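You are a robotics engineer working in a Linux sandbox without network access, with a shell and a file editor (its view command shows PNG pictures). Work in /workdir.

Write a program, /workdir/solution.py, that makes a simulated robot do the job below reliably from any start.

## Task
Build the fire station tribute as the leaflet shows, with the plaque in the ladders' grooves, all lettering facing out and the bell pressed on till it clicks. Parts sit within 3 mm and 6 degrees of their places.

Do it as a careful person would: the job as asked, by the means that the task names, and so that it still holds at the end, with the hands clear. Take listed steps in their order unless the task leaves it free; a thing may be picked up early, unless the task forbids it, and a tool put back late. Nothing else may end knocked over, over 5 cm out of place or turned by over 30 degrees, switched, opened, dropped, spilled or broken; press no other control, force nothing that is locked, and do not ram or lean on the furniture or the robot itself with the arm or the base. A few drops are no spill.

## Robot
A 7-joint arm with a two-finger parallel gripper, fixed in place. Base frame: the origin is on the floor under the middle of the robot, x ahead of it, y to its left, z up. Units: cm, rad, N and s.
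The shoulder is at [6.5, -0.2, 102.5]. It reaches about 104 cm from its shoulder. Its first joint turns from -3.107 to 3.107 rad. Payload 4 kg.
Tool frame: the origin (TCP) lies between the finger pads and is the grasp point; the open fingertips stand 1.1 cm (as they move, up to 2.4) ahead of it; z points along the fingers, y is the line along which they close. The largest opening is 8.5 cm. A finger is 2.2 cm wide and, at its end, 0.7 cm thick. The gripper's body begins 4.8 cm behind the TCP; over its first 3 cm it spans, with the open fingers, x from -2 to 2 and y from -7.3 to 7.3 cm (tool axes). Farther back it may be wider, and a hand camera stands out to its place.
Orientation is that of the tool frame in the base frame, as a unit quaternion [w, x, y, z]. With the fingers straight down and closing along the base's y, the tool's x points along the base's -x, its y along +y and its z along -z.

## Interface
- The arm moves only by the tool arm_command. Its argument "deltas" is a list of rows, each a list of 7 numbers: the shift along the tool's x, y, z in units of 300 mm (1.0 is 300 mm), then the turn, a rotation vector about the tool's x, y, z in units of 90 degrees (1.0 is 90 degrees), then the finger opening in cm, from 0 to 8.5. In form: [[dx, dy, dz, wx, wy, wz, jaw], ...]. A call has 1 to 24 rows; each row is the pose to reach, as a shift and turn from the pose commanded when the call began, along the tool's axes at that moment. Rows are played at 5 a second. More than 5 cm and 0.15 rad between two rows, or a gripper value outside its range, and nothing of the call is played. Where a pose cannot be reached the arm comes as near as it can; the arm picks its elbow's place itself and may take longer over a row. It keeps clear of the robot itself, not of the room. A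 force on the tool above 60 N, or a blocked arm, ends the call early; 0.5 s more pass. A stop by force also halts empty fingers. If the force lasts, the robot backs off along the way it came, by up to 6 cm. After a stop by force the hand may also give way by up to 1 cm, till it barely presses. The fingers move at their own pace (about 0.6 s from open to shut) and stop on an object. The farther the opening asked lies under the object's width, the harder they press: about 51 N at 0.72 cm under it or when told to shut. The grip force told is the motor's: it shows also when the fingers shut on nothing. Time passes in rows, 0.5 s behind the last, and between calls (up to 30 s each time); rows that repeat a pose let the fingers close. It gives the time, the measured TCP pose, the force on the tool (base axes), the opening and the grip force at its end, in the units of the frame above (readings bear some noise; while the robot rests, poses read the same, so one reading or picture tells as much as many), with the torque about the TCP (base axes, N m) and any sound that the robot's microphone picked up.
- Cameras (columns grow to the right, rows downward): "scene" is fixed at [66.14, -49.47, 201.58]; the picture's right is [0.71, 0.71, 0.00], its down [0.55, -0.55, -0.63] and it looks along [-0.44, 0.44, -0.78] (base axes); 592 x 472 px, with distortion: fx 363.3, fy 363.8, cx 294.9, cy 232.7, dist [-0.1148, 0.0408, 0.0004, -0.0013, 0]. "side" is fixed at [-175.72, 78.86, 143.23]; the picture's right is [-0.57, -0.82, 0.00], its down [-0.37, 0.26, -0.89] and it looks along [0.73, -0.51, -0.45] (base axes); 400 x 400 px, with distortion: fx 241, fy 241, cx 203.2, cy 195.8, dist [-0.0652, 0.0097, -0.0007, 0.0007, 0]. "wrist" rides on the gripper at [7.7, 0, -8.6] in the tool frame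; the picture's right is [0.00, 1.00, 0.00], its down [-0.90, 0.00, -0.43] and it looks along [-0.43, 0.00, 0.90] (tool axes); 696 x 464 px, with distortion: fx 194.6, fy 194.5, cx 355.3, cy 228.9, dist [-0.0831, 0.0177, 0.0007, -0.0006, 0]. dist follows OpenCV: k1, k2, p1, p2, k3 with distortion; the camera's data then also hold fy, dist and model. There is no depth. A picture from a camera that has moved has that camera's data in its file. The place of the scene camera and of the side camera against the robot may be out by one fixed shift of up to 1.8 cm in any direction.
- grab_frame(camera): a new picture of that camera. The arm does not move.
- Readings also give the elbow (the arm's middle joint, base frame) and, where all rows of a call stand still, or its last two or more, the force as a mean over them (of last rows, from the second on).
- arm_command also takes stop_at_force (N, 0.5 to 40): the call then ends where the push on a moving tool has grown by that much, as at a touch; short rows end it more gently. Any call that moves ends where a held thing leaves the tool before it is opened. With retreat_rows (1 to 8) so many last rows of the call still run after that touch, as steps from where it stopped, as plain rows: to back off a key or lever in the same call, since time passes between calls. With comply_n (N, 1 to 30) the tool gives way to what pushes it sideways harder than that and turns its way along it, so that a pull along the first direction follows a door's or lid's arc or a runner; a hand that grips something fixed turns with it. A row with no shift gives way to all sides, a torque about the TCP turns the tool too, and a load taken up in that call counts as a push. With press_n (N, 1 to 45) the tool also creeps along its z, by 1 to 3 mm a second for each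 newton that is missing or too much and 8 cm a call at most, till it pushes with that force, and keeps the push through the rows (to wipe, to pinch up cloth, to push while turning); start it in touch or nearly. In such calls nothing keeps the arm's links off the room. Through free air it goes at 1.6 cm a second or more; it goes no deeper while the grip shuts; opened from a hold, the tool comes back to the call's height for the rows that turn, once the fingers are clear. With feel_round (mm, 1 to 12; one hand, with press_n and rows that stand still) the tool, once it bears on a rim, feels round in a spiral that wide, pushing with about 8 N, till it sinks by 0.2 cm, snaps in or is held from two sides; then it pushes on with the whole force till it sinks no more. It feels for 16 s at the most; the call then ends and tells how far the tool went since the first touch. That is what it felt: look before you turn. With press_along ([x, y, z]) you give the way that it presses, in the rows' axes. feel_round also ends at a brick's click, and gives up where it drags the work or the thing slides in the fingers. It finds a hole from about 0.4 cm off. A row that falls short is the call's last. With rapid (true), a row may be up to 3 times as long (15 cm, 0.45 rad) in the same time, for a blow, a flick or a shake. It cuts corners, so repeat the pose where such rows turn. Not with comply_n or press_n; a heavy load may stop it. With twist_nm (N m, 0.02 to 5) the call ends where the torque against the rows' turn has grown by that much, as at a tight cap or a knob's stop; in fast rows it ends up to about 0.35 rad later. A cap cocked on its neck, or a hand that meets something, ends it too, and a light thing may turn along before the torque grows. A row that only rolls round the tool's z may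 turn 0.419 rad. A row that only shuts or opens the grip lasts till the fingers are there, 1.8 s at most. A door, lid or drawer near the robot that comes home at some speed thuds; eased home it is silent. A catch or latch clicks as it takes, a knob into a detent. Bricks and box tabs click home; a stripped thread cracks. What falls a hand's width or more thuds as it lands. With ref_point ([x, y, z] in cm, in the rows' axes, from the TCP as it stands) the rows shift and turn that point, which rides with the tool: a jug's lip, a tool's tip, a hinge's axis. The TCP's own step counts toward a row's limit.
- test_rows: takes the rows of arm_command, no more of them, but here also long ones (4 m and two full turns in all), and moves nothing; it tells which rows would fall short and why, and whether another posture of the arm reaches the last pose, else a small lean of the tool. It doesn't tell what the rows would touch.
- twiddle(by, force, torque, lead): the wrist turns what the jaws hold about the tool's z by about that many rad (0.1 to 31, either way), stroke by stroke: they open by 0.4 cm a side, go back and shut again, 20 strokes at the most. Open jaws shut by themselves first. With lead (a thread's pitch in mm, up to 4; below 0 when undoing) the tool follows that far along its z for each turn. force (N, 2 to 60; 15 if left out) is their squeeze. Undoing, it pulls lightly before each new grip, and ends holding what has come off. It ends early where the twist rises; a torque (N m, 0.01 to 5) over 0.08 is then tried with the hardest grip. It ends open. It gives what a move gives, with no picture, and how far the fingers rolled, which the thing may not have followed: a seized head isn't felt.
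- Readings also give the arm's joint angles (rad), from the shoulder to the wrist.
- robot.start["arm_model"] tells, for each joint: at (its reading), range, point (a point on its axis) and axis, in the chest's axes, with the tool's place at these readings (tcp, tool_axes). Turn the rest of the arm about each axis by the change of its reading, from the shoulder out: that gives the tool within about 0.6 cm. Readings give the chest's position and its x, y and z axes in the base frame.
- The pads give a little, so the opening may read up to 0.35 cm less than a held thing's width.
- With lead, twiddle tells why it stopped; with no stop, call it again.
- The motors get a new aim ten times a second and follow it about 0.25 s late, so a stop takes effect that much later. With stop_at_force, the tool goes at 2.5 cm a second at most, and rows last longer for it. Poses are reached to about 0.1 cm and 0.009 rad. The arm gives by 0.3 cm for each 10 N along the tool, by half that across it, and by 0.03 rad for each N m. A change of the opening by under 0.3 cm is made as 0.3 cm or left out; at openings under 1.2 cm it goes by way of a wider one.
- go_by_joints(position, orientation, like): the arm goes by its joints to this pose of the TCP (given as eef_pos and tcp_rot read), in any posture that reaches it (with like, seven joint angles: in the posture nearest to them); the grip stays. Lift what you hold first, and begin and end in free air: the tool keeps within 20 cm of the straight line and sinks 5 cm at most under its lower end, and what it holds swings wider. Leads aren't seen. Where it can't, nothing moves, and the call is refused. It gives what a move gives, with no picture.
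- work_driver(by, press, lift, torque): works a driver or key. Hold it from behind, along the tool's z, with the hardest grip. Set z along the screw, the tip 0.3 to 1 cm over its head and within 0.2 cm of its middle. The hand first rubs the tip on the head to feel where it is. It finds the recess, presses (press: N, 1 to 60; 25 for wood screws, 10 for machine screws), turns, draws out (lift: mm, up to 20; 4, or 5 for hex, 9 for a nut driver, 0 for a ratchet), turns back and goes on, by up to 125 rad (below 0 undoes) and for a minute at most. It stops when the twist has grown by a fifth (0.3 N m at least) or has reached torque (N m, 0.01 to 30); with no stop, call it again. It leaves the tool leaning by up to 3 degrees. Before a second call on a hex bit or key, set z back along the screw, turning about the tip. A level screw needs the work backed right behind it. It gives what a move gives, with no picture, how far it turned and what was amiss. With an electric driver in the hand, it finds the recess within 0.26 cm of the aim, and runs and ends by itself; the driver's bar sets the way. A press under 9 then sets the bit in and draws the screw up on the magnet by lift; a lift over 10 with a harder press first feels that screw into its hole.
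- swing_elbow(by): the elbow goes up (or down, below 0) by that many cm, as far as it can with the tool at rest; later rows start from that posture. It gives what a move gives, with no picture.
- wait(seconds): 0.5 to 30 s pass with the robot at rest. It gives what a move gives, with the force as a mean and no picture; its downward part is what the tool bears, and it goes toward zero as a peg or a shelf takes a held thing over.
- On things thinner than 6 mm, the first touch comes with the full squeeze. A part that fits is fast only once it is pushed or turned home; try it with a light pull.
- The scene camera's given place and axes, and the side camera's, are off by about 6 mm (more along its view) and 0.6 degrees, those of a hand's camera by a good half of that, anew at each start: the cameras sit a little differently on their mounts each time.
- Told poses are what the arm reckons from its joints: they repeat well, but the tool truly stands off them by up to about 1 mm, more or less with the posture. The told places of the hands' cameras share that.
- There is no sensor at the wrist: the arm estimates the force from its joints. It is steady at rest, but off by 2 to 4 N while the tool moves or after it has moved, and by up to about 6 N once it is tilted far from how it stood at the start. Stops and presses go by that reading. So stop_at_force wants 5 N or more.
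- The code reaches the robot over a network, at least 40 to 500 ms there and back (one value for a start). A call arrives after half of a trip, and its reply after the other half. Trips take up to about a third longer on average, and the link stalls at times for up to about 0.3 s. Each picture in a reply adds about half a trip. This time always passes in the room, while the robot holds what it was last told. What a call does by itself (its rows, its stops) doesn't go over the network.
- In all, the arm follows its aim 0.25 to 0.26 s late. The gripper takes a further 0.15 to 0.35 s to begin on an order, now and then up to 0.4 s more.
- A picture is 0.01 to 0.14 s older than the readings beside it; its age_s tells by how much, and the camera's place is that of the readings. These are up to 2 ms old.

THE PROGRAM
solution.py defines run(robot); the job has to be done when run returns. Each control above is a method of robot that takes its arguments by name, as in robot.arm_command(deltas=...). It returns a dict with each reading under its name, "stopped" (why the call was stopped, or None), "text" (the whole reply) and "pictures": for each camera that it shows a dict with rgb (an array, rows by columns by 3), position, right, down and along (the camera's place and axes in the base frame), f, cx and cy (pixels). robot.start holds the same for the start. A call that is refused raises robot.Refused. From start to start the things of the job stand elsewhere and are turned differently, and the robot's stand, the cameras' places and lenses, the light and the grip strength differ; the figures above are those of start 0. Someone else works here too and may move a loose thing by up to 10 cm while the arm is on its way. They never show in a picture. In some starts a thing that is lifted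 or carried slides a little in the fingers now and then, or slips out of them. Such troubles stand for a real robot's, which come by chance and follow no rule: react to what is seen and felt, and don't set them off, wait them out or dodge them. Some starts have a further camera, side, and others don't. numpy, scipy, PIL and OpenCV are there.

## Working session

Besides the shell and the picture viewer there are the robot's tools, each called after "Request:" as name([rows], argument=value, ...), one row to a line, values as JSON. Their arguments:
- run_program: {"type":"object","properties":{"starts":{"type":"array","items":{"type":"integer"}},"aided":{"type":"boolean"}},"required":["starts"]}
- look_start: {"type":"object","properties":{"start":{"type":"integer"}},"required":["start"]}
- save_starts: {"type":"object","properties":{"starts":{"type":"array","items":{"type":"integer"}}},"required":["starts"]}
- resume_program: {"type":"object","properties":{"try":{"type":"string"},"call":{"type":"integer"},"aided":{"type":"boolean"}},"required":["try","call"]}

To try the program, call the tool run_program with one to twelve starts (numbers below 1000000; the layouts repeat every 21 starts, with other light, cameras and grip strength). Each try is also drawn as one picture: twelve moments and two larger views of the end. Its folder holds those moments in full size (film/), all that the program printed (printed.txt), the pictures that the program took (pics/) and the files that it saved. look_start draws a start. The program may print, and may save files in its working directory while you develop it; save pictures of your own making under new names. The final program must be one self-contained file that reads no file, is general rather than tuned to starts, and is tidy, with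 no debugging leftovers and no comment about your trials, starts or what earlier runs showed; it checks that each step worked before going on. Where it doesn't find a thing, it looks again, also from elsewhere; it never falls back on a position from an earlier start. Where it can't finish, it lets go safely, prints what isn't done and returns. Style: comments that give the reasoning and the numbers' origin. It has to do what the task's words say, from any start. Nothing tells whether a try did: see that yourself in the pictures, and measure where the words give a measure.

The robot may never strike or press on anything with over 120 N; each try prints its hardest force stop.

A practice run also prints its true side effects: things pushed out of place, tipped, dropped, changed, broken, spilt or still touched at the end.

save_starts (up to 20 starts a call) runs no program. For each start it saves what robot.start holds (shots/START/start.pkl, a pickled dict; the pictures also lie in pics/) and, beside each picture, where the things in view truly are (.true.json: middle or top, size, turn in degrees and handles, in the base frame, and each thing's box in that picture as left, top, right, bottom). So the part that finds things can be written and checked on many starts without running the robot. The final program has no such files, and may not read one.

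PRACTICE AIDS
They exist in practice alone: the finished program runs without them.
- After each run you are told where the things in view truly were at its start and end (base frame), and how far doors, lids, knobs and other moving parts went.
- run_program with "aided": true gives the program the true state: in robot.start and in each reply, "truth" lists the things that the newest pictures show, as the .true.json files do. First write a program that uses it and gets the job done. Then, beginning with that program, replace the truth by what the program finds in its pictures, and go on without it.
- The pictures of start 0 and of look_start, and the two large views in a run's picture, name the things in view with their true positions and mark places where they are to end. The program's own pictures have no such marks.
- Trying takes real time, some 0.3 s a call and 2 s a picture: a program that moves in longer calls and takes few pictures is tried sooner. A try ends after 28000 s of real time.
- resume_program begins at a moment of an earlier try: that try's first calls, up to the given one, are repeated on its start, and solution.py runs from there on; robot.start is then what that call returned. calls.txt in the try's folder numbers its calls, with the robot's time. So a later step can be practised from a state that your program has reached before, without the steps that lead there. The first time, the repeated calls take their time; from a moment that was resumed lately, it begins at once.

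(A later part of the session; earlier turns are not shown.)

```bash
cd /workdir; cat src/g_find.py src/h_bench.py
```

```text
# ---------------------------------------------------------------------------------------------
# Finding parts.  Where all views agree that the board is covered, something stands; poses that
# fill that hull are guessed, and the pictures' edges decide between the guesses.
# ---------------------------------------------------------------------------------------------

CELL = 0.2
LAYERS = {"any": 1, "gold": 2, "red": 3, "black": 4, "white": 5, "not red": 6, "grey": 7}
UPRIGHT = [np.eye(4)]
ANY_SIDE = [rot_x(a) for a in (0, 90, 180, 270)] + [rot_y(90), rot_y(-90)]


def ramp(values, low, high):
    return np.clip((values - low) / (high - low), 0, 1)


def classify(view, board):
    """Layers of the picture: seen at all (not the hand), not bare ground, and each colour.

    Colours are log ratios against the board in the same picture, which cancels exposure and
    colour cast.  On that scale the grey table is 0.3 warm, and a shadow up to 0.8 dark.
    """
    height, width = view.rgb.shape[:2]
    hand = np.zeros((height, width), np.uint8)
    for triangle in np.clip(view.project(view.fingers), -2000, 2000):
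        cv2.fillConvexPoly(hand, np.round(triangle).astype(np.int32), 1)
    hand[int(0.8 * height):] = 1
    seen = cv2.dilate(hand, np.ones((5, 5), np.uint8)) == 0
    rays = view.rays(np.mgrid[:height, :width][::-1].reshape(2, -1).T) @ board[:3, :3]
    eye = apply(inv(board), view.eye)
    ground = (eye + rays * eye[2] / np.maximum(-rays[:, 2:], 1e-3)).reshape(height, width, 3)
    on_board = (np.abs(ground[..., :2]) < BOARD.corners.max(0)[:2] - 0.3).all(2)
    red, green, blue = np.log(cv2.GaussianBlur(view.rgb, (0, 0), 0.6) + 8).transpose(2, 0, 1)
    tones = np.array([red - blue, green - (red + blue) / 2, (red + green + blue) / 3])
    samples = tones[:, on_board & seen] if (on_board & seen).sum() > 500 else tones[:, seen]
    bare = samples[:, samples[0] < np.percentile(samples[0], 20) + 0.15]
    warm, green, light = tones - np.median(bare, 1)[:, None, None]
    vivid = ramp(warm, 0.35, 0.55)
    covered = np.maximum.reduce([np.where(on_board, ramp(warm, 0.1, 0.25), ramp(warm, 0.4, 0.6)),
                                 ramp(-light, 0.6, 1.0), ramp(light, 0.25, 0.45),
                                 ramp(view.rgb.min(2), 215, 240)])
    reddish = vivid * ramp(-green, 0.06, 0.2)
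    layers = [np.ones_like(warm), covered, vivid * ramp(green, -0.06, 0.03), reddish,
              (1 - vivid) * ramp(-light, 0.4, 0.8),
              (1 - ramp(warm, 0.5, 0.7)) * ramp(light, -0.4, 0) * ramp(warm, 0.05, 0.2),
              covered * (1 - reddish), ramp(warm, 0.1, 0.25) * ramp(-warm, -0.9, -0.6)]
    return [(layer * seen).astype(np.float32) for layer in layers]


def votes(views, points, colours):
    """For a 2-D array of points, the share of views that show each colour there, and how many
    views see the point.  Near views count more."""
    total, count = 0, 0
    for view in views:
        pixels = view.project(points).astype(np.float32)
        shares = np.array([cv2.remap(view.layers[i], pixels, None, cv2.INTER_LINEAR)
                           for i in [0] + [LAYERS[colour] for colour in colours]])
        total, count = total + shares / norm(points - view.eye), count + shares[0]
    return total[1:] / (total[0] + 1e-4), count


class Ground:
    """A height map round a spot, in the board's frame, and the hull that views carve over it."""

    def __init__(self, views, board, things, spot, half, height):
        self.board, self.low = board, np.r_[np.asarray(spot) - half, -1.0]
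        x, y, z = (np.arange(a, b, CELL) for a, b in zip(self.low, np.r_[np.add(spot, half), height]))
        self.floor = np.full((len(x), len(y)), BOARD.corners[:, 2].min(), np.float32)
        for shape, pose in [(BOARD, board), *things]:
            for block in shape.blocks:
                block = apply(inv(board) @ pose, block)
                outline = cv2.convexHull(((block - self.low)[:, 1::-1] / CELL).astype(np.float32))
                top = np.full_like(self.floor, -9)
                cv2.fillConvexPoly(top, np.round(outline).astype(np.int32), block[:, 2].max())
                self.floor = np.maximum(self.floor, top)
        self.views, self.cells = views, np.stack(np.meshgrid(x, y, z, indexing="ij"), -1)
        self.hulls = {}

    def carve(self, cells, colour):
        points = apply(self.board, cells.reshape(len(cells), -1, 3))
        (covered, tinted), count = votes(self.views, points, ["any", colour])
        hull = covered ** 3 * ramp(tinted, 0.1, 0.6) * ramp(count, 1, 2)
        return hull.reshape(cells.shape[:-1])

    def footprints(self):
        """Unexplained patches just over the floor, each as the (x, y) of its cells."""
        cells = self.cells[:, :, 0].copy()
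        cells[..., 2] = np.maximum(self.floor, -0.5) + 0.35
        # The hull is a little wider than a known thing, so its surroundings are left out too.
        steps = cv2.morphologyEx(np.maximum(self.floor, 0), cv2.MORPH_GRADIENT, np.ones((5, 5)))
        mask = (steps < 0.3) & np.where(self.floor < 0.3, self.carve(cells, "any") > 0.5,
                                        self.carve(cells, "not red") > 0.7)
        mask = cv2.morphologyEx(mask.astype(np.uint8), cv2.MORPH_OPEN, np.ones((3, 3), np.uint8))
        count, labels = cv2.connectedComponents(mask)
        patches = [cells[labels == label][:, :2] for label in range(1, count)]
        return [patch for patch in patches if len(patch) * CELL ** 2 > 1.0]

    def hull(self, colour):
        if colour not in self.hulls:
            over_floor = self.cells[..., 2] > self.floor[..., None]
            self.hulls[colour] = self.carve(self.cells, colour) * over_floor
        return self.hulls[colour]

    def guesses(self, part, shape, spots, rests, lean, count):
        """The distinct poses that best fill the hull, as (score, pose): a random search.

        Each lies on one of its rests over one of the spots, leaning by that many degrees at most,
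        and is let down till it touches the floor.
        """
        random = np.random.default_rng(0)
        low, high = shape.corners.min(0), shape.corners.max(0)
        inner = random.permutation(shape.skin(0.3))[:150]
        cloud = random.uniform(low - 0.7, high + 0.7, (4000, 3))
        outer = cloud[np.abs(shape.outside(cloud) - 0.55) < 0.2][:120]
        points = (np.r_[inner, outer] - (low + high) / 2).astype(np.float32)
        hull = self.hull("red" if part.colour == "red" else "not red")
        last = np.array(hull.shape) - 1

        def rate(rows):
            turn = (Rotation.from_rotvec(np.radians(rows[:, 2:5] * [1, 1, 0]))
                    * Rotation.from_rotvec(np.radians(rows[:, 2:5] * [0, 0, 1]))).as_matrix()
            turn = turn @ np.array(rests)[rows[:, 5].astype(int), :3, :3]
            placed = points @ turn.transpose(0, 2, 1).astype(np.float32)
            i, j = (np.clip((placed[..., k] + (rows[:, k:k + 1] - self.low[k])) / CELL + 0.5,
                            0, last[k]).astype(int) for k in (0, 1))
            lift = (self.floor[i, j] - placed[..., 2])[:, :len(inner)].max(1)
            k = np.clip((placed[..., 2] + lift[:, None] - self.low[2]) / CELL + 0.5, 0, last[2])
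            filled = hull[i, j, k.astype(int)]
            poses = np.tile(np.eye(4), (len(rows), 1, 1))
            poses[:, :3, :3], poses[:, :3, 3] = turn, np.c_[rows[:, :2], lift]
            score = filled[:, :len(inner)].mean(1) - 0.6 * filled[:, len(inner):].mean(1)
            return score, self.board @ poses @ shift(*-(low + high) / 2)

        size = int(1500 * len(rests) * (1 + lean / 10))
        rows = np.c_[random.choice(spots, size), random.uniform(-lean, lean, (size, 2)),
                     random.uniform(0, 360, size), random.integers(len(rests), size=size)]
        for spread in (1, 0.5, 0):
            score, poses = rate(rows)
            kept = []
            for i in np.argsort(-score)[:40 * count]:
                if len(kept) < count and all(part.apart(poses[i], poses[k]) > 1 for k in kept):
                    kept.append(i)
            if spread:
                noise = random.normal(size=(100, 1, 6)) * [0.3, 0.3, lean / 6, lean / 6, 8, 0]
                rows = np.r_[rows[kept], (rows[kept] + spread * noise).reshape(-1, 6)]
        return [(score[i], poses[i]) for i in kept]


def tint(views, points, colour, blockers):
    """The share of the points that show the colour, and in how many views' worth they were seen."""
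    total = np.zeros(2)
    for view in views:
        shown = points[~hidden(view.eye, points, blockers)]
        if len(shown):
            shares, seen = votes([view], shown[None], [colour])
            total += (shares[0] * seen).sum(), seen.sum()
    return total[0] / (total[1] + 1e-6), total[1] / len(points)


def caps_aligned(views, pose, blockers):
    """The hydrant's pose, turned to where its silver caps are: its edges hardly tell that."""
    blockers = np.r_[blockers, apply(pose, BARREL.triangles)]
    return max((pose @ rot_z(turn) for turn in range(-60, 60, 3)),
               key=lambda option: tint(views, apply(option, CAPS), "grey", blockers)[0])


def lettering(views, part, pose, blockers):
    """The part's -y face, flattened and evened out, from the view that shows it best; or None."""
    x, z = np.meshgrid(np.linspace(-0.42, 0.42, 48), np.linspace(0.26, 0.74, 24))
    points = apply(pose, np.stack([x, np.full_like(x, -0.5), z], -1) * part.size)
    best, face = 0.2, None
    for view in views:
        pixels = view.project(points)
        shown = view.sample(pixels, view.layers[0]) > 0.5
        shown &= ~hidden(view.eye, points.reshape(-1, 3), blockers).reshape(x.shape)
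        worth = unit(points[12, 24] - view.eye) @ pose[:3, 1] * shown.mean() ** 2
        if worth > best:
            grey = np.log(np.maximum(view.sample(pixels).mean(2), 0) + 20)
            grey[~shown] = np.median(grey[shown])
            best, face = worth, cv2.GaussianBlur(grey, (0, 0), 0.8) - cv2.blur(grey, (13, 1))
    return face


def slid(view, part, pose):
    """The pose of a part that stands between the open fingers, anywhere along their pads."""
    along = unit(np.cross(view.tool[:3, 1], UP))
    # Edges that run across the pads are few, but they alone show such a shift, so they count again.
    shape = part.shape
    crossing = np.abs(unit(shape.edges[:, 1] - shape.edges[:, 0]) @ pose[:3, :3].T @ along) < 0.7
    crossing &= np.abs(shape.edges[:, 1, 2] - shape.edges[:, 0, 2]) < 0.1
    across, results = Shape(shape.faces, shape.edges[crossing], shape.crease[crossing]), []
    for way in np.linspace(-1.5, 1.5, 13):
        option, met = fit([view], shape, shift(*way * along) @ pose, [0.12, 0.12, 0, 0, 0, 3], (2, 1, 1))
        results.append((met + fit([view], across, option, [0] * 6, (1,))[1] - 0.06 * abs(way), option))
    return max(results, key=lambda result: result[0])[1]


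def best_views(views, point, count):
    """The nearest views that show the point."""
    shown = [view for view in views if votes([view], point[None, None], [])[1][0, 0] > 0.5]
    return sorted(shown, key=lambda view: norm(view.eye - point))[:count]


# ---------------------------------------------------------------------------------------------
# The bench: where everything is
# ---------------------------------------------------------------------------------------------

LEVEL = [0.3, 0.3, 0, 0, 0, 8]                  # how a fit may move a part that lies flat
ANYHOW = [0.3, 0.3, 0.2, 6, 6, 8]               # and one that may lean
SLOTTED = [0.15, 0.15, 0.1, 4, 4, 4]            # and one that leans on its foot in a slot
SURE = 0.38                                     # right shapes meet 0.45 to 0.8 of their edges


class Bench:
    """What is known of the base, the stands and the parts."""

    def __init__(self, base):
        self.base, self.board = base, base @ shift(0, -4)
        self.parts = kit()
        # The leaflet's left end, right end and foot; till it is measured, all behind the board.
        self.leaflet = -50, 50, 17.5

    def things(self, *but):
        """Everything on the board but those parts, as (shape, pose)."""
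        return ([(BASE, self.base)]
                + [(p.stand, p.stand_pose) for p in self.parts if p.stand_pose is not None]
                + [(p.shape, p.pose) for p in self.parts if p.pose is not None and p not in but])

    def missing(self):
        return [part for part in self.parts if part.pose is None]

    def blockers(self, *but):
        return np.concatenate([apply(pose, shape.triangles) for shape, pose in self.things(*but)])

    def clearance(self, points, slack, *but):
        """How near the points come to anything but those parts."""
        (x, y, z), (left, right, foot) = apply(inv(self.board), points).T, self.leaflet
        # The table lies the board's thickness down, and the leaflet leans back by 36 degrees.
        gaps = np.minimum(z + 0.9, np.maximum.reduce(
            [0.81 * (foot - y) + 0.58 * (z + 0.6), left - x, x - right]))
        # The board's height is known best, and a touch does it no harm, so it gets less margin.
        for shape, pose in [(BOARD, shift(z=-0.06) @ self.board), *self.things(*but)]:
            local = apply(inv(pose), points)
            near = ((local > shape.corners.min(0) - 2) & (local < shape.corners.max(0) + 2)).all(1)
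            if near.any():
                gaps[near] = np.minimum(gaps[near], shape.outside(local[near]))
        return (gaps - slack).min()

    def measure_leaflet(self, views):
        """The paper is the one wide patch on the table behind the board."""
        x, y = np.meshgrid(np.arange(-50, 50, 0.5), np.arange(17.5, 26, 0.25))
        table = apply(self.board, np.stack([x, y, np.full_like(x, -0.9)], -1))
        paper = (votes(views, table, ["any"])[0][0] > 0.6).astype(np.uint8)
        paper = cv2.morphologyEx(paper, cv2.MORPH_OPEN, np.ones((5, 17), np.uint8)) > 0
        if paper.any(0).sum() * 0.5 > 25:
            # Shade may hide an end, so the sheet is given an A3 page's 42 cm from either.
            left, right = x[paper].min(), x[paper].max()
            self.leaflet = min(left, right - 42) - 1, max(right, left + 42) + 1, y[paper].min() - 1

    def home(self, part):
        return self.base @ part.home

    def seats(self, part):
        """The slots that the part goes into, as (pose, depth), its own place first."""
        seats = [(self.home(part), part.depth)]
        if part.stand is not None:
            seats += [(p.stand_pose, p.stand.corners[:, 2].max()) for p in self.parts
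                      if p.stand is part.stand and p.stand_pose is not None]
        return seats

    def seat_of(self, part):
        """The slot that the part stands in, whichever way round or up, or None."""
        ends = apply(part.pose, [[0, 0, 0], [0, 0, part.size[2]]])
        return next((seat for seat in self.seats(part) if abs(part.pose[2, 2]) > 0.95
                     and norm(ends - seat[0][:3, 3]).min() < 0.5), None)

    def in_place(self, part):
        """The task allows 3 mm and 6 degrees; a third of that is left for the camera's error."""
        if part.pose is None:
            return False
        home = self.home(part)
        turned = min(distance(part.pose @ twin, home)[1] for twin in part.twins)
        if part.shape is BELL:
            turned = np.degrees(np.arccos(min(1, part.pose[2, 2])))
        return norm(part.centre - apply(home, part.middle)) < 0.22 and turned < 4

    def flattened(self, part, pose):
        """The pose set flat on the surface or seat that it nearly lies on, or None."""
        up = pose[2, :3]
        axis = np.eye(3)[np.abs(up).argmax()] * np.sign(up[np.abs(up).argmax()])
        pose = pose @ part.turned(spin(np.degrees(np.cross(axis, up))))
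        lowest = apply(inv(self.base) @ pose, part.shape.corners)[:, 2].min()
        floors = np.array([0, -0.9, 1.2, TIER, part.home[2, 3]])
        drop = floors[np.abs(floors - lowest).argmin()] - lowest
        return shift(z=drop) @ pose if abs(drop) < 0.25 and axis @ up > 0.995 else None

    def refit(self, part, views, pose, blockers, slotted=False):
        """The pose refined: flat, unless a leaning pose meets clearly more of its edges."""
        pivot = shift(*apply(pose, [0, 0, 0] if slotted else part.middle))
        free, met = fit(views, part.shape, pose, SLOTTED if slotted else ANYHOW, (3, 2, 1.5, 1),
                        blockers, pivot)
        flats = [flat for flat in (self.flattened(part, free), self.flattened(part, pose))
                 if flat is not None]
        for flat in flats:
            level, level_met = fit(views, part.shape, flat, LEVEL, (2, 1, 1), blockers, pivot)
            if level_met > met - 0.1:
                return level, level_met
        return free, met

    def move_base(self, pose):
        """Notes the base's new place on the board; what is on the base has gone along."""
        pose = shift(z=self.board[2, 3] - pose[2, 3]) @ pose
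        for part in self.parts:
            if part.pose is not None and self.on_base(part.centre):
                part.pose = pose @ inv(self.base) @ part.pose
        self.base = pose

    def on_base(self, point):
        return norm((point - self.base[:3, 3])[:2]) < 8.7

    def anchor(self, views):
        """Follows the base, which is loose; False if no view shows it about where it was.

        Told poses are only good to 1 mm, so each view is then shifted till it agrees.
        """
        blockers = self.blockers()
        fits = [(view, *fit([view], BASE + POCKETS, self.base, [0.2, 0.2, 0.03, 0, 0, 0.5],
                            (5, 3, 2, 1, 1), blockers)) for view in views]
        trace("anchor", None, met=np.array([f[2] for f in fits]), d=np.array([pose_step(inv(self.base) @ f[1])[[0, 1, 2, 5]] for f in fits]).ravel())
        fits = [(view, pose) for view, pose, met in fits if met > SURE]
        if fits:
            self.move_base(fits[-1][1])
        for view, pose in fits:
            view.camera = self.base @ inv(pose) @ view.camera
        return bool(fits)

    def ground(self, views, patch, *but):
        """The ground round a patch, as the nearest views show it."""
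        middle = patch.mean(0)
        near = best_views(views, apply(self.board, [*middle, 1]), 5)
        half = np.abs(patch - middle).max(0) + 3
        return Ground(near, self.board, self.things(*but), middle, half, 11) if near else None

    def match(self, part, ground, patch, any_side):
        """The part's best fit on the patch: (hull score, edges met, pose)."""
        racked = part.stand is not None and part.stand_pose is None
        shape = part.shape + part.stand if racked else part.shape
        guesses = ground.guesses(part, shape, patch, UPRIGHT, 0, 6)
        if any_side and not racked:
            guesses += (ground.guesses(part, shape, patch, ANY_SIDE, 0, 8)
                        + ground.guesses(part, shape, patch, ANY_SIDE, 35, 16))
        blockers, views, results = self.blockers(part), ground.views[:4], [(0, 0, None)]
        for score, pose in guesses:
            if score > max(0.2, max(score for score, _ in guesses) - 0.2):
                pose, met = (self.refit(part, views, pose, blockers) if any_side and not racked
                             else fit(views, shape, pose, LEVEL, (3, 2, 1), blockers))
                results.append((score, met, pose))
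        return max(results, key=lambda result: result[1] + 0.2 * result[0])

    def unexplained(self, views, beside):
        """Patches that nothing known accounts for, on the board and that far beside its ends."""
        return Ground(views, self.board, self.things(), (0, 0), (38 + beside, 19), 0).footprints()

    def identify(self, views, patches, any_side):
        """Matches missing parts to the patches, the surest first; tells whether it found any."""
        missing, matches = self.missing(), []
        for patch in patches if missing else []:
            ground, fits = self.ground(views, patch), {}
            for part in missing if ground else []:
                if part.shape not in fits:
                    fits[part.shape] = self.match(part, ground, patch, any_side)
                score, met, pose = fits[part.shape]
                if met > SURE:
                    shade, _ = tint(ground.views, apply(pose, part.core), part.colour, self.blockers())
                    matches.append((met + 0.4 * score + 0.2 * shade, part, pose))
        for _, part, pose in sorted(matches, key=lambda match: -match[0]):
            taken = any(other.shape.outside(apply(inv(other.pose) @ pose, part.core)).min() < 0
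                        for other in missing if other.pose is not None)
            if part.pose is None and not taken:
                part.pose, part.fallen = pose, any_side
                if part.stand is not None and part.stand_pose is None:
                    part.stand_pose = pose
        return any(part.pose is not None for part in missing)

    def moved(self, views):
        """The loose parts in whose place the views show bare ground, and none of their edges."""
        gone = []
        for part in self.parts:
            if part.pose is not None and not self.in_place(part):
                colour, blockers = "red" if part.colour == "red" else "not red", self.blockers(part)
                shade, seen = tint(views, apply(part.pose, part.core), colour, blockers)
                if seen > 0.6 and shade < 0.35:
                    near = best_views(views, part.centre, 3)
                    if fit(near, part.shape, part.pose, [0.05] * 3 + [1] * 3, (1.5, 1), blockers)[1] < SURE:
                        gone.append(part)
        return gone

    def examine(self, part, views):
        """Refines the part's pose from close views; False if they don't show it there."""
        blockers, options, seat = self.blockers(part), [part.pose], self.seat_of(part)
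        if seat is None:
            spiral = polygon(1, 12) * np.linspace(0, 2, 12)[:, None]
            patch = apply(inv(self.board), part.centre)[:2] + spiral
            ground = self.ground(views, patch, part)
            if ground:
                guesses = ground.guesses(part, part.shape, patch, [inv(self.board) @ part.pose], 0, 5)
                options += [pose for _, pose in guesses if part.apart(pose, part.pose) > 0.7]
        elif part.size[2] > 6 and part.pose[2, 2] > 0:
            # A slot's play lets a tall part lean by up to 7 degrees, and stay so.
            plumb = seat[0] @ rot_z(180 * (seat[0][:3, 0] @ part.pose[:3, 0] < 0))
            options += [plumb @ rot_x(lean) for lean in (-5, 0, 5)]
        if part.shape is LADDER:
            options += [option @ rot_z(180) for option in options]
        pose, met = max((self.refit(part, views, option, blockers, seat is not None)
                         for option in options), key=lambda result: result[1])
        if part.shape is HYDRANT:
            pose, met = self.refit(part, views, caps_aligned(views, pose, blockers), blockers)
        trace("examine", part, met=met)
        if met > SURE:
            part.pose = self.right_way_round(part, pose, views) if part.lettered else pose
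        return met > SURE

    def search_slots(self, part, views):
        """Looks for a missing part in the free slots that take it."""
        for seat, _ in self.seats(part):
            if all(other.pose is None or norm(other.pose[:3, 3] - seat[:3, 3]) > 1 for other in self.parts):
                part.pose = seat
                near = best_views(views, part.centre, 4)
                if tint(near, apply(seat, part.core), part.colour, self.blockers(part))[0] > 0.3 and self.examine(part, near):
                    return
                part.pose = None

    def right_way_round(self, part, pose, views):
        """Of a plate's four like poses, the one that has the lettering where it is seen."""
        poses = [pose @ part.turned(turn) for turn in turns(180)]
        faces = [lettering(views, part, option, self.blockers(part)) for option in poses]
        # A blank face's contrast is about 0.025 and a lettered one's over 0.06.
        front, back = (0.04 if face is None else face.std() for face in faces)
        side = int(back > 1.2 * front)
        pose, face = poses[side], faces[side]
        trace("letters", part, front=front * 100, back=back * 100)
        if face is not None and part.face is None:
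            part.face = face
        elif face is not None:
            # It was first seen upright in its stand; only a fall can have turned it on its head.
            upright, inverted = (cv2.matchTemplate(turned, part.face[3:-3, 3:-3], cv2.TM_CCOEFF_NORMED).max()
                                 for turned in (face, face[::-1, ::-1].copy()))
            trace("upright", part, upright=upright, inverted=inverted)
            if part.fallen and inverted > upright:
                pose = pose @ part.turned(rot_y(180))
            part.fallen = False
        return pose
```

```bash
cd /workdir; cat src/i_plan.py
```

```text
# ---------------------------------------------------------------------------------------------
# Planning: how to hold a part, where to set it down on the way, and how to get there
# ---------------------------------------------------------------------------------------------

# With its camera on the low side the hand can lean by 30 degrees only, so standing a fallen part
# up takes another 60 to the other side.
MOST_LEAN = 64
CARRY = 6.3                                     # clears the tallest loose part, wherever it is


class Hold:
    """One way to hold a part; frame is the tool's pose in the part's frame.

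    Without a grip, the pads meet the part wherever it is widest, and it may turn between them.
    A flush hold takes a thin part that lies flat, with no more than the pads' lowest corners.
    """

    def __init__(self, part, frame, width, cost, grip=None, flush=False):
        self.part, self.frame, self.width, self.cost = part, frame, width, cost
        self.grip, self.flush = grip, flush
        self.closed = round(width + 0.1, 1)
        # Open pads clear a face by 4.5 mm, and the bell's lip by 3.
        self.opening = round(max(self.closed, 2.6 * (part.shape is BELL)) + 0.8, 1)

    @cached_property
    def back(self):
        """How far back along the tool the open fingers are clear of the part."""
        return tip_ahead(self.opening) - apply(inv(self.frame), self.part.corners)[:, 2].min() + 0.9

    @cached_property
    def sound(self):
        """Whether the pads bear on enough of the patch, and the hand touches nothing else."""
        if self.grip and not self.flush:
            x, _, z = apply(inv(self.frame), self.grip.patch).T
            borne = np.mean((np.abs(x) < 1.1) & (np.abs(z - tip_ahead(self.closed) + 1.9) < 1.9))
            if borne < min(0.3 / self.grip.area, 0.5):
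                return False
        points, slack = hand_points(self.closed)
        return (self.part.shape.outside(apply(self.frame, points)) - slack / 2).min() > 0

    def centred(self, pose):
        """The part's pose in the tool once the pads have centred and squared it."""
        if self.grip is None:
            return pose
        faces = pose @ self.grip.frame
        spot = apply(faces, apply(inv(faces), [0, 0, tip_ahead(self.closed) - 0.4]) * [1, 0, 1])
        turn = np.degrees(np.cross(faces[:3, 1], [0, np.sign(faces[1, 1]), 0]))
        if self.part.shape in (HYDRANT, BELL):
            turn[2] = 0                         # a round part isn't turned by the pads
        return shift(spot[0], 0, spot[2]) @ spin(turn) @ shift(*-spot) @ pose


@lru_cache(None)
def holds(part):
    """The ways to hold the part, cheapest first: straight from above, deep, by the first grip."""
    found = []
    for grip, lean, flip in product(part.grips, (-8, 8, *range(-180, 180, 15)), (0, 180)):
        turn, tip = rot_y(lean) @ DOWN @ rot_z(flip), tip_ahead(grip.width)
        sideways, _, ahead = (grip.frame @ turn)[1, :3].round(3)
        for rank, aim in enumerate(grip.aims):
            cost = grip.cost + 0.035 * min(abs(lean), 90) + 0.1 * rank
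            found += [Hold(part, aim @ turn @ shift(z=past - tip), grip.width,
                           cost - (0.3 if past > 0 else 1.5) * past, grip)
                      for past in np.arange(grip.deepest, -0.9, -0.25)]
            if part.size[1] < 0.6 and abs(ahead) > 0.45 and abs(aim[1, 3]) < 0.01:
                # The pads' lowest corners stop 0.7 mm short of the face on which the part lies.
                corner = shift(y=np.sign(ahead) * (part.size[1] / 2 - 0.07)) @ aim @ turn
                found.append(Hold(part, corner @ shift(-1.1 * np.sign(sideways * ahead), 0, -tip),
                                  grip.width, cost - 0.2, grip, flush=True))
    return sorted(found, key=lambda hold: hold.cost)


def pinches(part):
    """Holds from above for the part just as it lies, by any two opposite spots; the best first."""
    skin, found = apply(part.pose, part.shape.skin(0.15)), []
    for yaw, lean in product(range(0, 180, 10), (0, -20, 20)):
        tool = shift(*part.centre) @ rot_z(yaw) @ rot_y(lean) @ DOWN
        local = apply(inv(tool), skin)
        for x in np.arange(local[:, 0].min(), local[:, 0].max() + 0.3, 0.6):
            strip = local[np.abs(local[:, 0] - x) < 1.1]
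            for depth in np.arange(0.3, 3, 0.15):
                tip = strip[:, 2].min() + depth
                # What the last 1.5 mm of the pads would meet doesn't count as held.
                inside, borne = strip[strip[:, 2] < tip], strip[strip[:, 2] < tip - 0.15]
                low, high = inside[:, 1].min(), inside[:, 1].max()
                left, right = borne[borne[:, 1] < low + 0.08], borne[borne[:, 1] > high - 0.08]
                if not (len(left) and len(right) and 0.3 < high - low < OPEN - 1):
                    continue
                # The line between the two spots must lie well inside the pads' cone of friction.
                skew = norm((left.mean(0) - right.mean(0))[[0, 2]]) / (high - low)
                if skew < 0.45:
                    frame = tool @ shift(x, (low + high) / 2, tip - tip_ahead(high - low))
                    cost = (3 * skew + 0.02 * abs(lean) + 0.15 * abs(x) - 0.8 * min(depth, 1)
                            + 2 / np.sqrt(min(len(left), len(right))))
                    found += [Hold(part, inv(part.pose) @ frame @ flip, high - low, cost)
                              for flip in turns(180)]
    return sorted(found, key=lambda hold: hold.cost)


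class Station:
    """A pose in which the part can be let go, and how deep it sits there.

    A part that is let go aslant goes on to another station by itself.
    """

    def __init__(self, pose, depth=0.0, stand=None, final=False, toll=0.0, then=None, shunned=()):
        self.pose, self.depth, self.stand, self.final = pose, depth, stand, final
        self.toll, self.then, self.shunned = toll, then or self, shunned
        self.tried = {}

    def room(self, bench, hold):
        """How far the hand stays from everything else when it holds the part here, or -1."""
        tool = self.pose @ hold.frame
        if -tool[2, 2] < np.cos(np.radians(MOST_LEAN)):
            return -1
        before, above = tool @ shift(z=-hold.back), shift(z=self.depth + 0.9) @ tool
        if not (hold.sound and all(map(within_reach, (tool, before, above)))):
            return -1
        least = np.inf
        for pose, gap in ((tool, hold.closed), (tool, hold.opening), (before, hold.opening)):
            points, slack = hand_points(gap)
            least = min(least, bench.clearance(apply(pose, points), slack, hold.part))
            if least < 0.12:
                return -1
        return least

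    def cost(self, bench, hold):
        """What the hold costs here: tight places, a lean, a wound wrist and past failures count."""
        if hold not in self.tried:
            room, tool = self.room(bench, hold), self.pose @ hold.frame
            self.tried[hold] = np.inf if room < 0 else (
                0.3 * max(0, 0.4 - room) + 1 + tool[2, 2] + 0.1 * (unfold(tool)[5] / 150) ** 2
                + 0.2 * (not within_reach(tool, 3))
                + 0.6 * sum(np.less(distance(tool, old), (1.2, 12)).all() for old in self.shunned))
        return self.tried[hold]


def best_hold(bench, options, start, end, limit=np.inf):
    """The cheapest of the holds that serves at both stations, if under the limit: (cost, hold)."""
    best = limit, None
    for hold in options:
        # A seat is tight, so the hold counts double there.
        own = hold.cost * (2 if end.final else 1) + end.toll
        if own >= best[0]:
            break
        if own + start.cost(bench, hold) < best[0]:
            cost = own + start.cost(bench, hold) + end.cost(bench, hold)
            best = min(best, (cost, hold), key=lambda entry: entry[0])
    return best


def free_spot(bench, part, near):
    """A roomy place for the part on the board, at an easy distance from the robot."""
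    spots = apply(bench.board, [(x, y, 0) for x in range(-31, 32, 2) for y in range(-11, 8, 2)])
    others = np.concatenate([apply(pose, shape.skin(1.0)) for shape, pose in bench.things(part)])
    room = norm(spots[:, None, :2] - others[:, :2]).min(1)
    worth = (np.minimum(room, 8) - 0.08 * np.abs(norm(spots[:, :2] - SHOULDER[:2]) - 52)
             - 0.02 * norm(spots - near))
    return spots[worth.argmax()]


def resting(part, turned, spot):
    """The pose in which the part, turned so, touches the board with its middle over the spot."""
    pose = shift(*-apply(turned, part.middle)) @ turned
    return shift(*spot - UP * apply(pose, part.shape.corners)[:, 2].min()) @ pose


def on_board(part, rest, spot, step=90):
    """The poses in which the part touches the board at the spot, turned so but for its heading."""
    level = rot_z(heading(spot - SHOULDER) - heading(rest[:3, int(abs(rest[2, 0]) > 0.7)]))
    return [resting(part, turn @ level @ rest, spot) for turn in turns(step)]


def stopovers(bench, part):
    """Where the part may be set down on the way: its slots, and the board, any way round."""
    seats, spot = bench.seats(part), free_spot(bench, part, part.centre)
    stations = [Station(seats[0][0] @ rot_z(180), part.depth)] if part.shape is LADDER else []
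    for pose, depth in seats[1:]:
        if bench.clearance(apply(pose, part.core[part.core[:, 2] > depth + 0.3]), 0, part) > 0.1:
            stations += [Station(pose @ turn, depth, part.stand) for turn in turns(180)]
    rests = list(part.rests)
    if part.slant and part.pose[2, 2] < 0.5:
        rests.append(part.pose)
    for rest in rests:
        # A part that needs a stand topples at a touch on the bare board.
        toll = 1.5 * (part.stand is not None and rest is SAME)
        stations += [Station(pose, toll=toll) for pose in on_board(part, rest, spot)]
        if part.slant and abs(rest[2, 2]) < 0.8:
            aslant = spin(part.slant * unit(np.cross(rest[2, :3], UP)))
            stations += [Station(pose, toll=0.5, then=Station(resting(part, pose @ inv(aslant), spot)))
                         for pose in on_board(part, aslant, spot)]
    return stations


def first_leg(bench, part, start):
    """The first leg of the cheapest way to the part's place: (hold, station), or None.

    Setting the part down costs 2.5, as much as a hold that leans by 35 degrees at the seat.
    """
    twins = part.twins if len(part.twins) < 4 else turns(90)
    goals = [Station(bench.home(part) @ twin, part.depth, final=True) for twin in twins]
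    # A part that lies askew is known less well, so it is first set down and looked at again.
    askew = not start.depth and np.abs(part.pose[2, :3]).max() < 0.99
    least, best, layer, stations = np.inf, None, [(0.0, start, None)], None
    for leg in range(4):
        for (spent, here, first), goal in product(layer, goals if leg or not askew else []):
            cost, hold = best_hold(bench, holds(part), here, goal, least - spent)
            if hold:
                least, best = spent + cost, first or (hold, goal)
        layer = [entry for entry in layer if entry[0] + 2.5 < least]
        if not layer or leg == 3:
            break
        stations, reached = stations or stopovers(bench, part), []
        for there in stations:
            way = least, None, None
            for spent, here, first in layer:
                cost, hold = best_hold(bench, holds(part), here, there, way[0] - spent - 2.5)
                if hold:
                    way = spent + cost + 2.5, there.then, first or (hold, there)
            reached.append(way)
        layer = sorted((way for way in reached if way[1]), key=lambda way: way[0])
    return best


def plan(bench, part):
    """The next pick: (hold, from, to), or None.

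    A part that no proper hold fits where it lies, or that they keep failing on, is pinched and
    fetched into the open.
    """
    seat = bench.seat_of(part)
    start = Station(part.pose, seat[1] if seat else 0.0, shunned=part.shunned)
    leg = first_leg(bench, part, start)
    if leg is None or (len(part.shunned) % 4 == 3 and not seat):
        options, least = pinches(part), np.inf
        for pose in on_board(part, part.pose, free_spot(bench, part, part.centre)):
            cost, hold = best_hold(bench, options, start, Station(pose), least)
            if hold:
                least, leg = cost, (hold, Station(pose))
    return leg and (leg[0], start, leg[1])


def route(bench, start, goal, hand, held=None):
    """Corners of a free way for the tool: up, across and down, as low as is safe; or None.

    hand is what hand_points gives; held is a part and its pose in the tool frame.
    """
    points, slack = hand
    if held:
        carried = apply(held[1], held[0].shape.skin(0.4))
        points, slack = np.r_[points, carried], np.r_[slack, np.zeros(len(carried))]

    def room(pose):
        return bench.clearance(apply(pose, points), slack, *held[:1] if held else ())

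    def free(a, b, least):
        return all(within_reach(pose, 0) and room(pose) > least for pose in between(a, b, 1.5))

    def raised(pose, level):
        lowest = apply(pose, points)[:, 2].min() - bench.base[2, 3]
        return pose if lowest > level else drawn_in(shift(z=level - lowest) @ pose)

    leaving, arriving = (min(room(pose), 0.7) - 0.1 for pose in (start, goal))
    if distance(start, goal)[0] < 3 and free(start, goal, min(leaving, arriving)):
        return [goal]
    for level in np.arange(CARRY, 26, 1.5):
        up, over = raised(start, level), raised(goal, level)
        if up is None or over is None or not (free(start, up, leaving) and free(goal, over, arriving)):
            continue
        halfway = fold((unfold(up) + unfold(over)) / 2)
        for corners in ([up, over], [up, drawn_in(halfway), over]):
            if all(corner is not None for corner in corners) and all(
                    free(a, b, min(0.9, room(up) - 0.1, room(over) - 0.1) if level > 22 else 0.9)
                    for a, b in zip(corners, corners[1:])):
                return corners + [goal]
    return None
```

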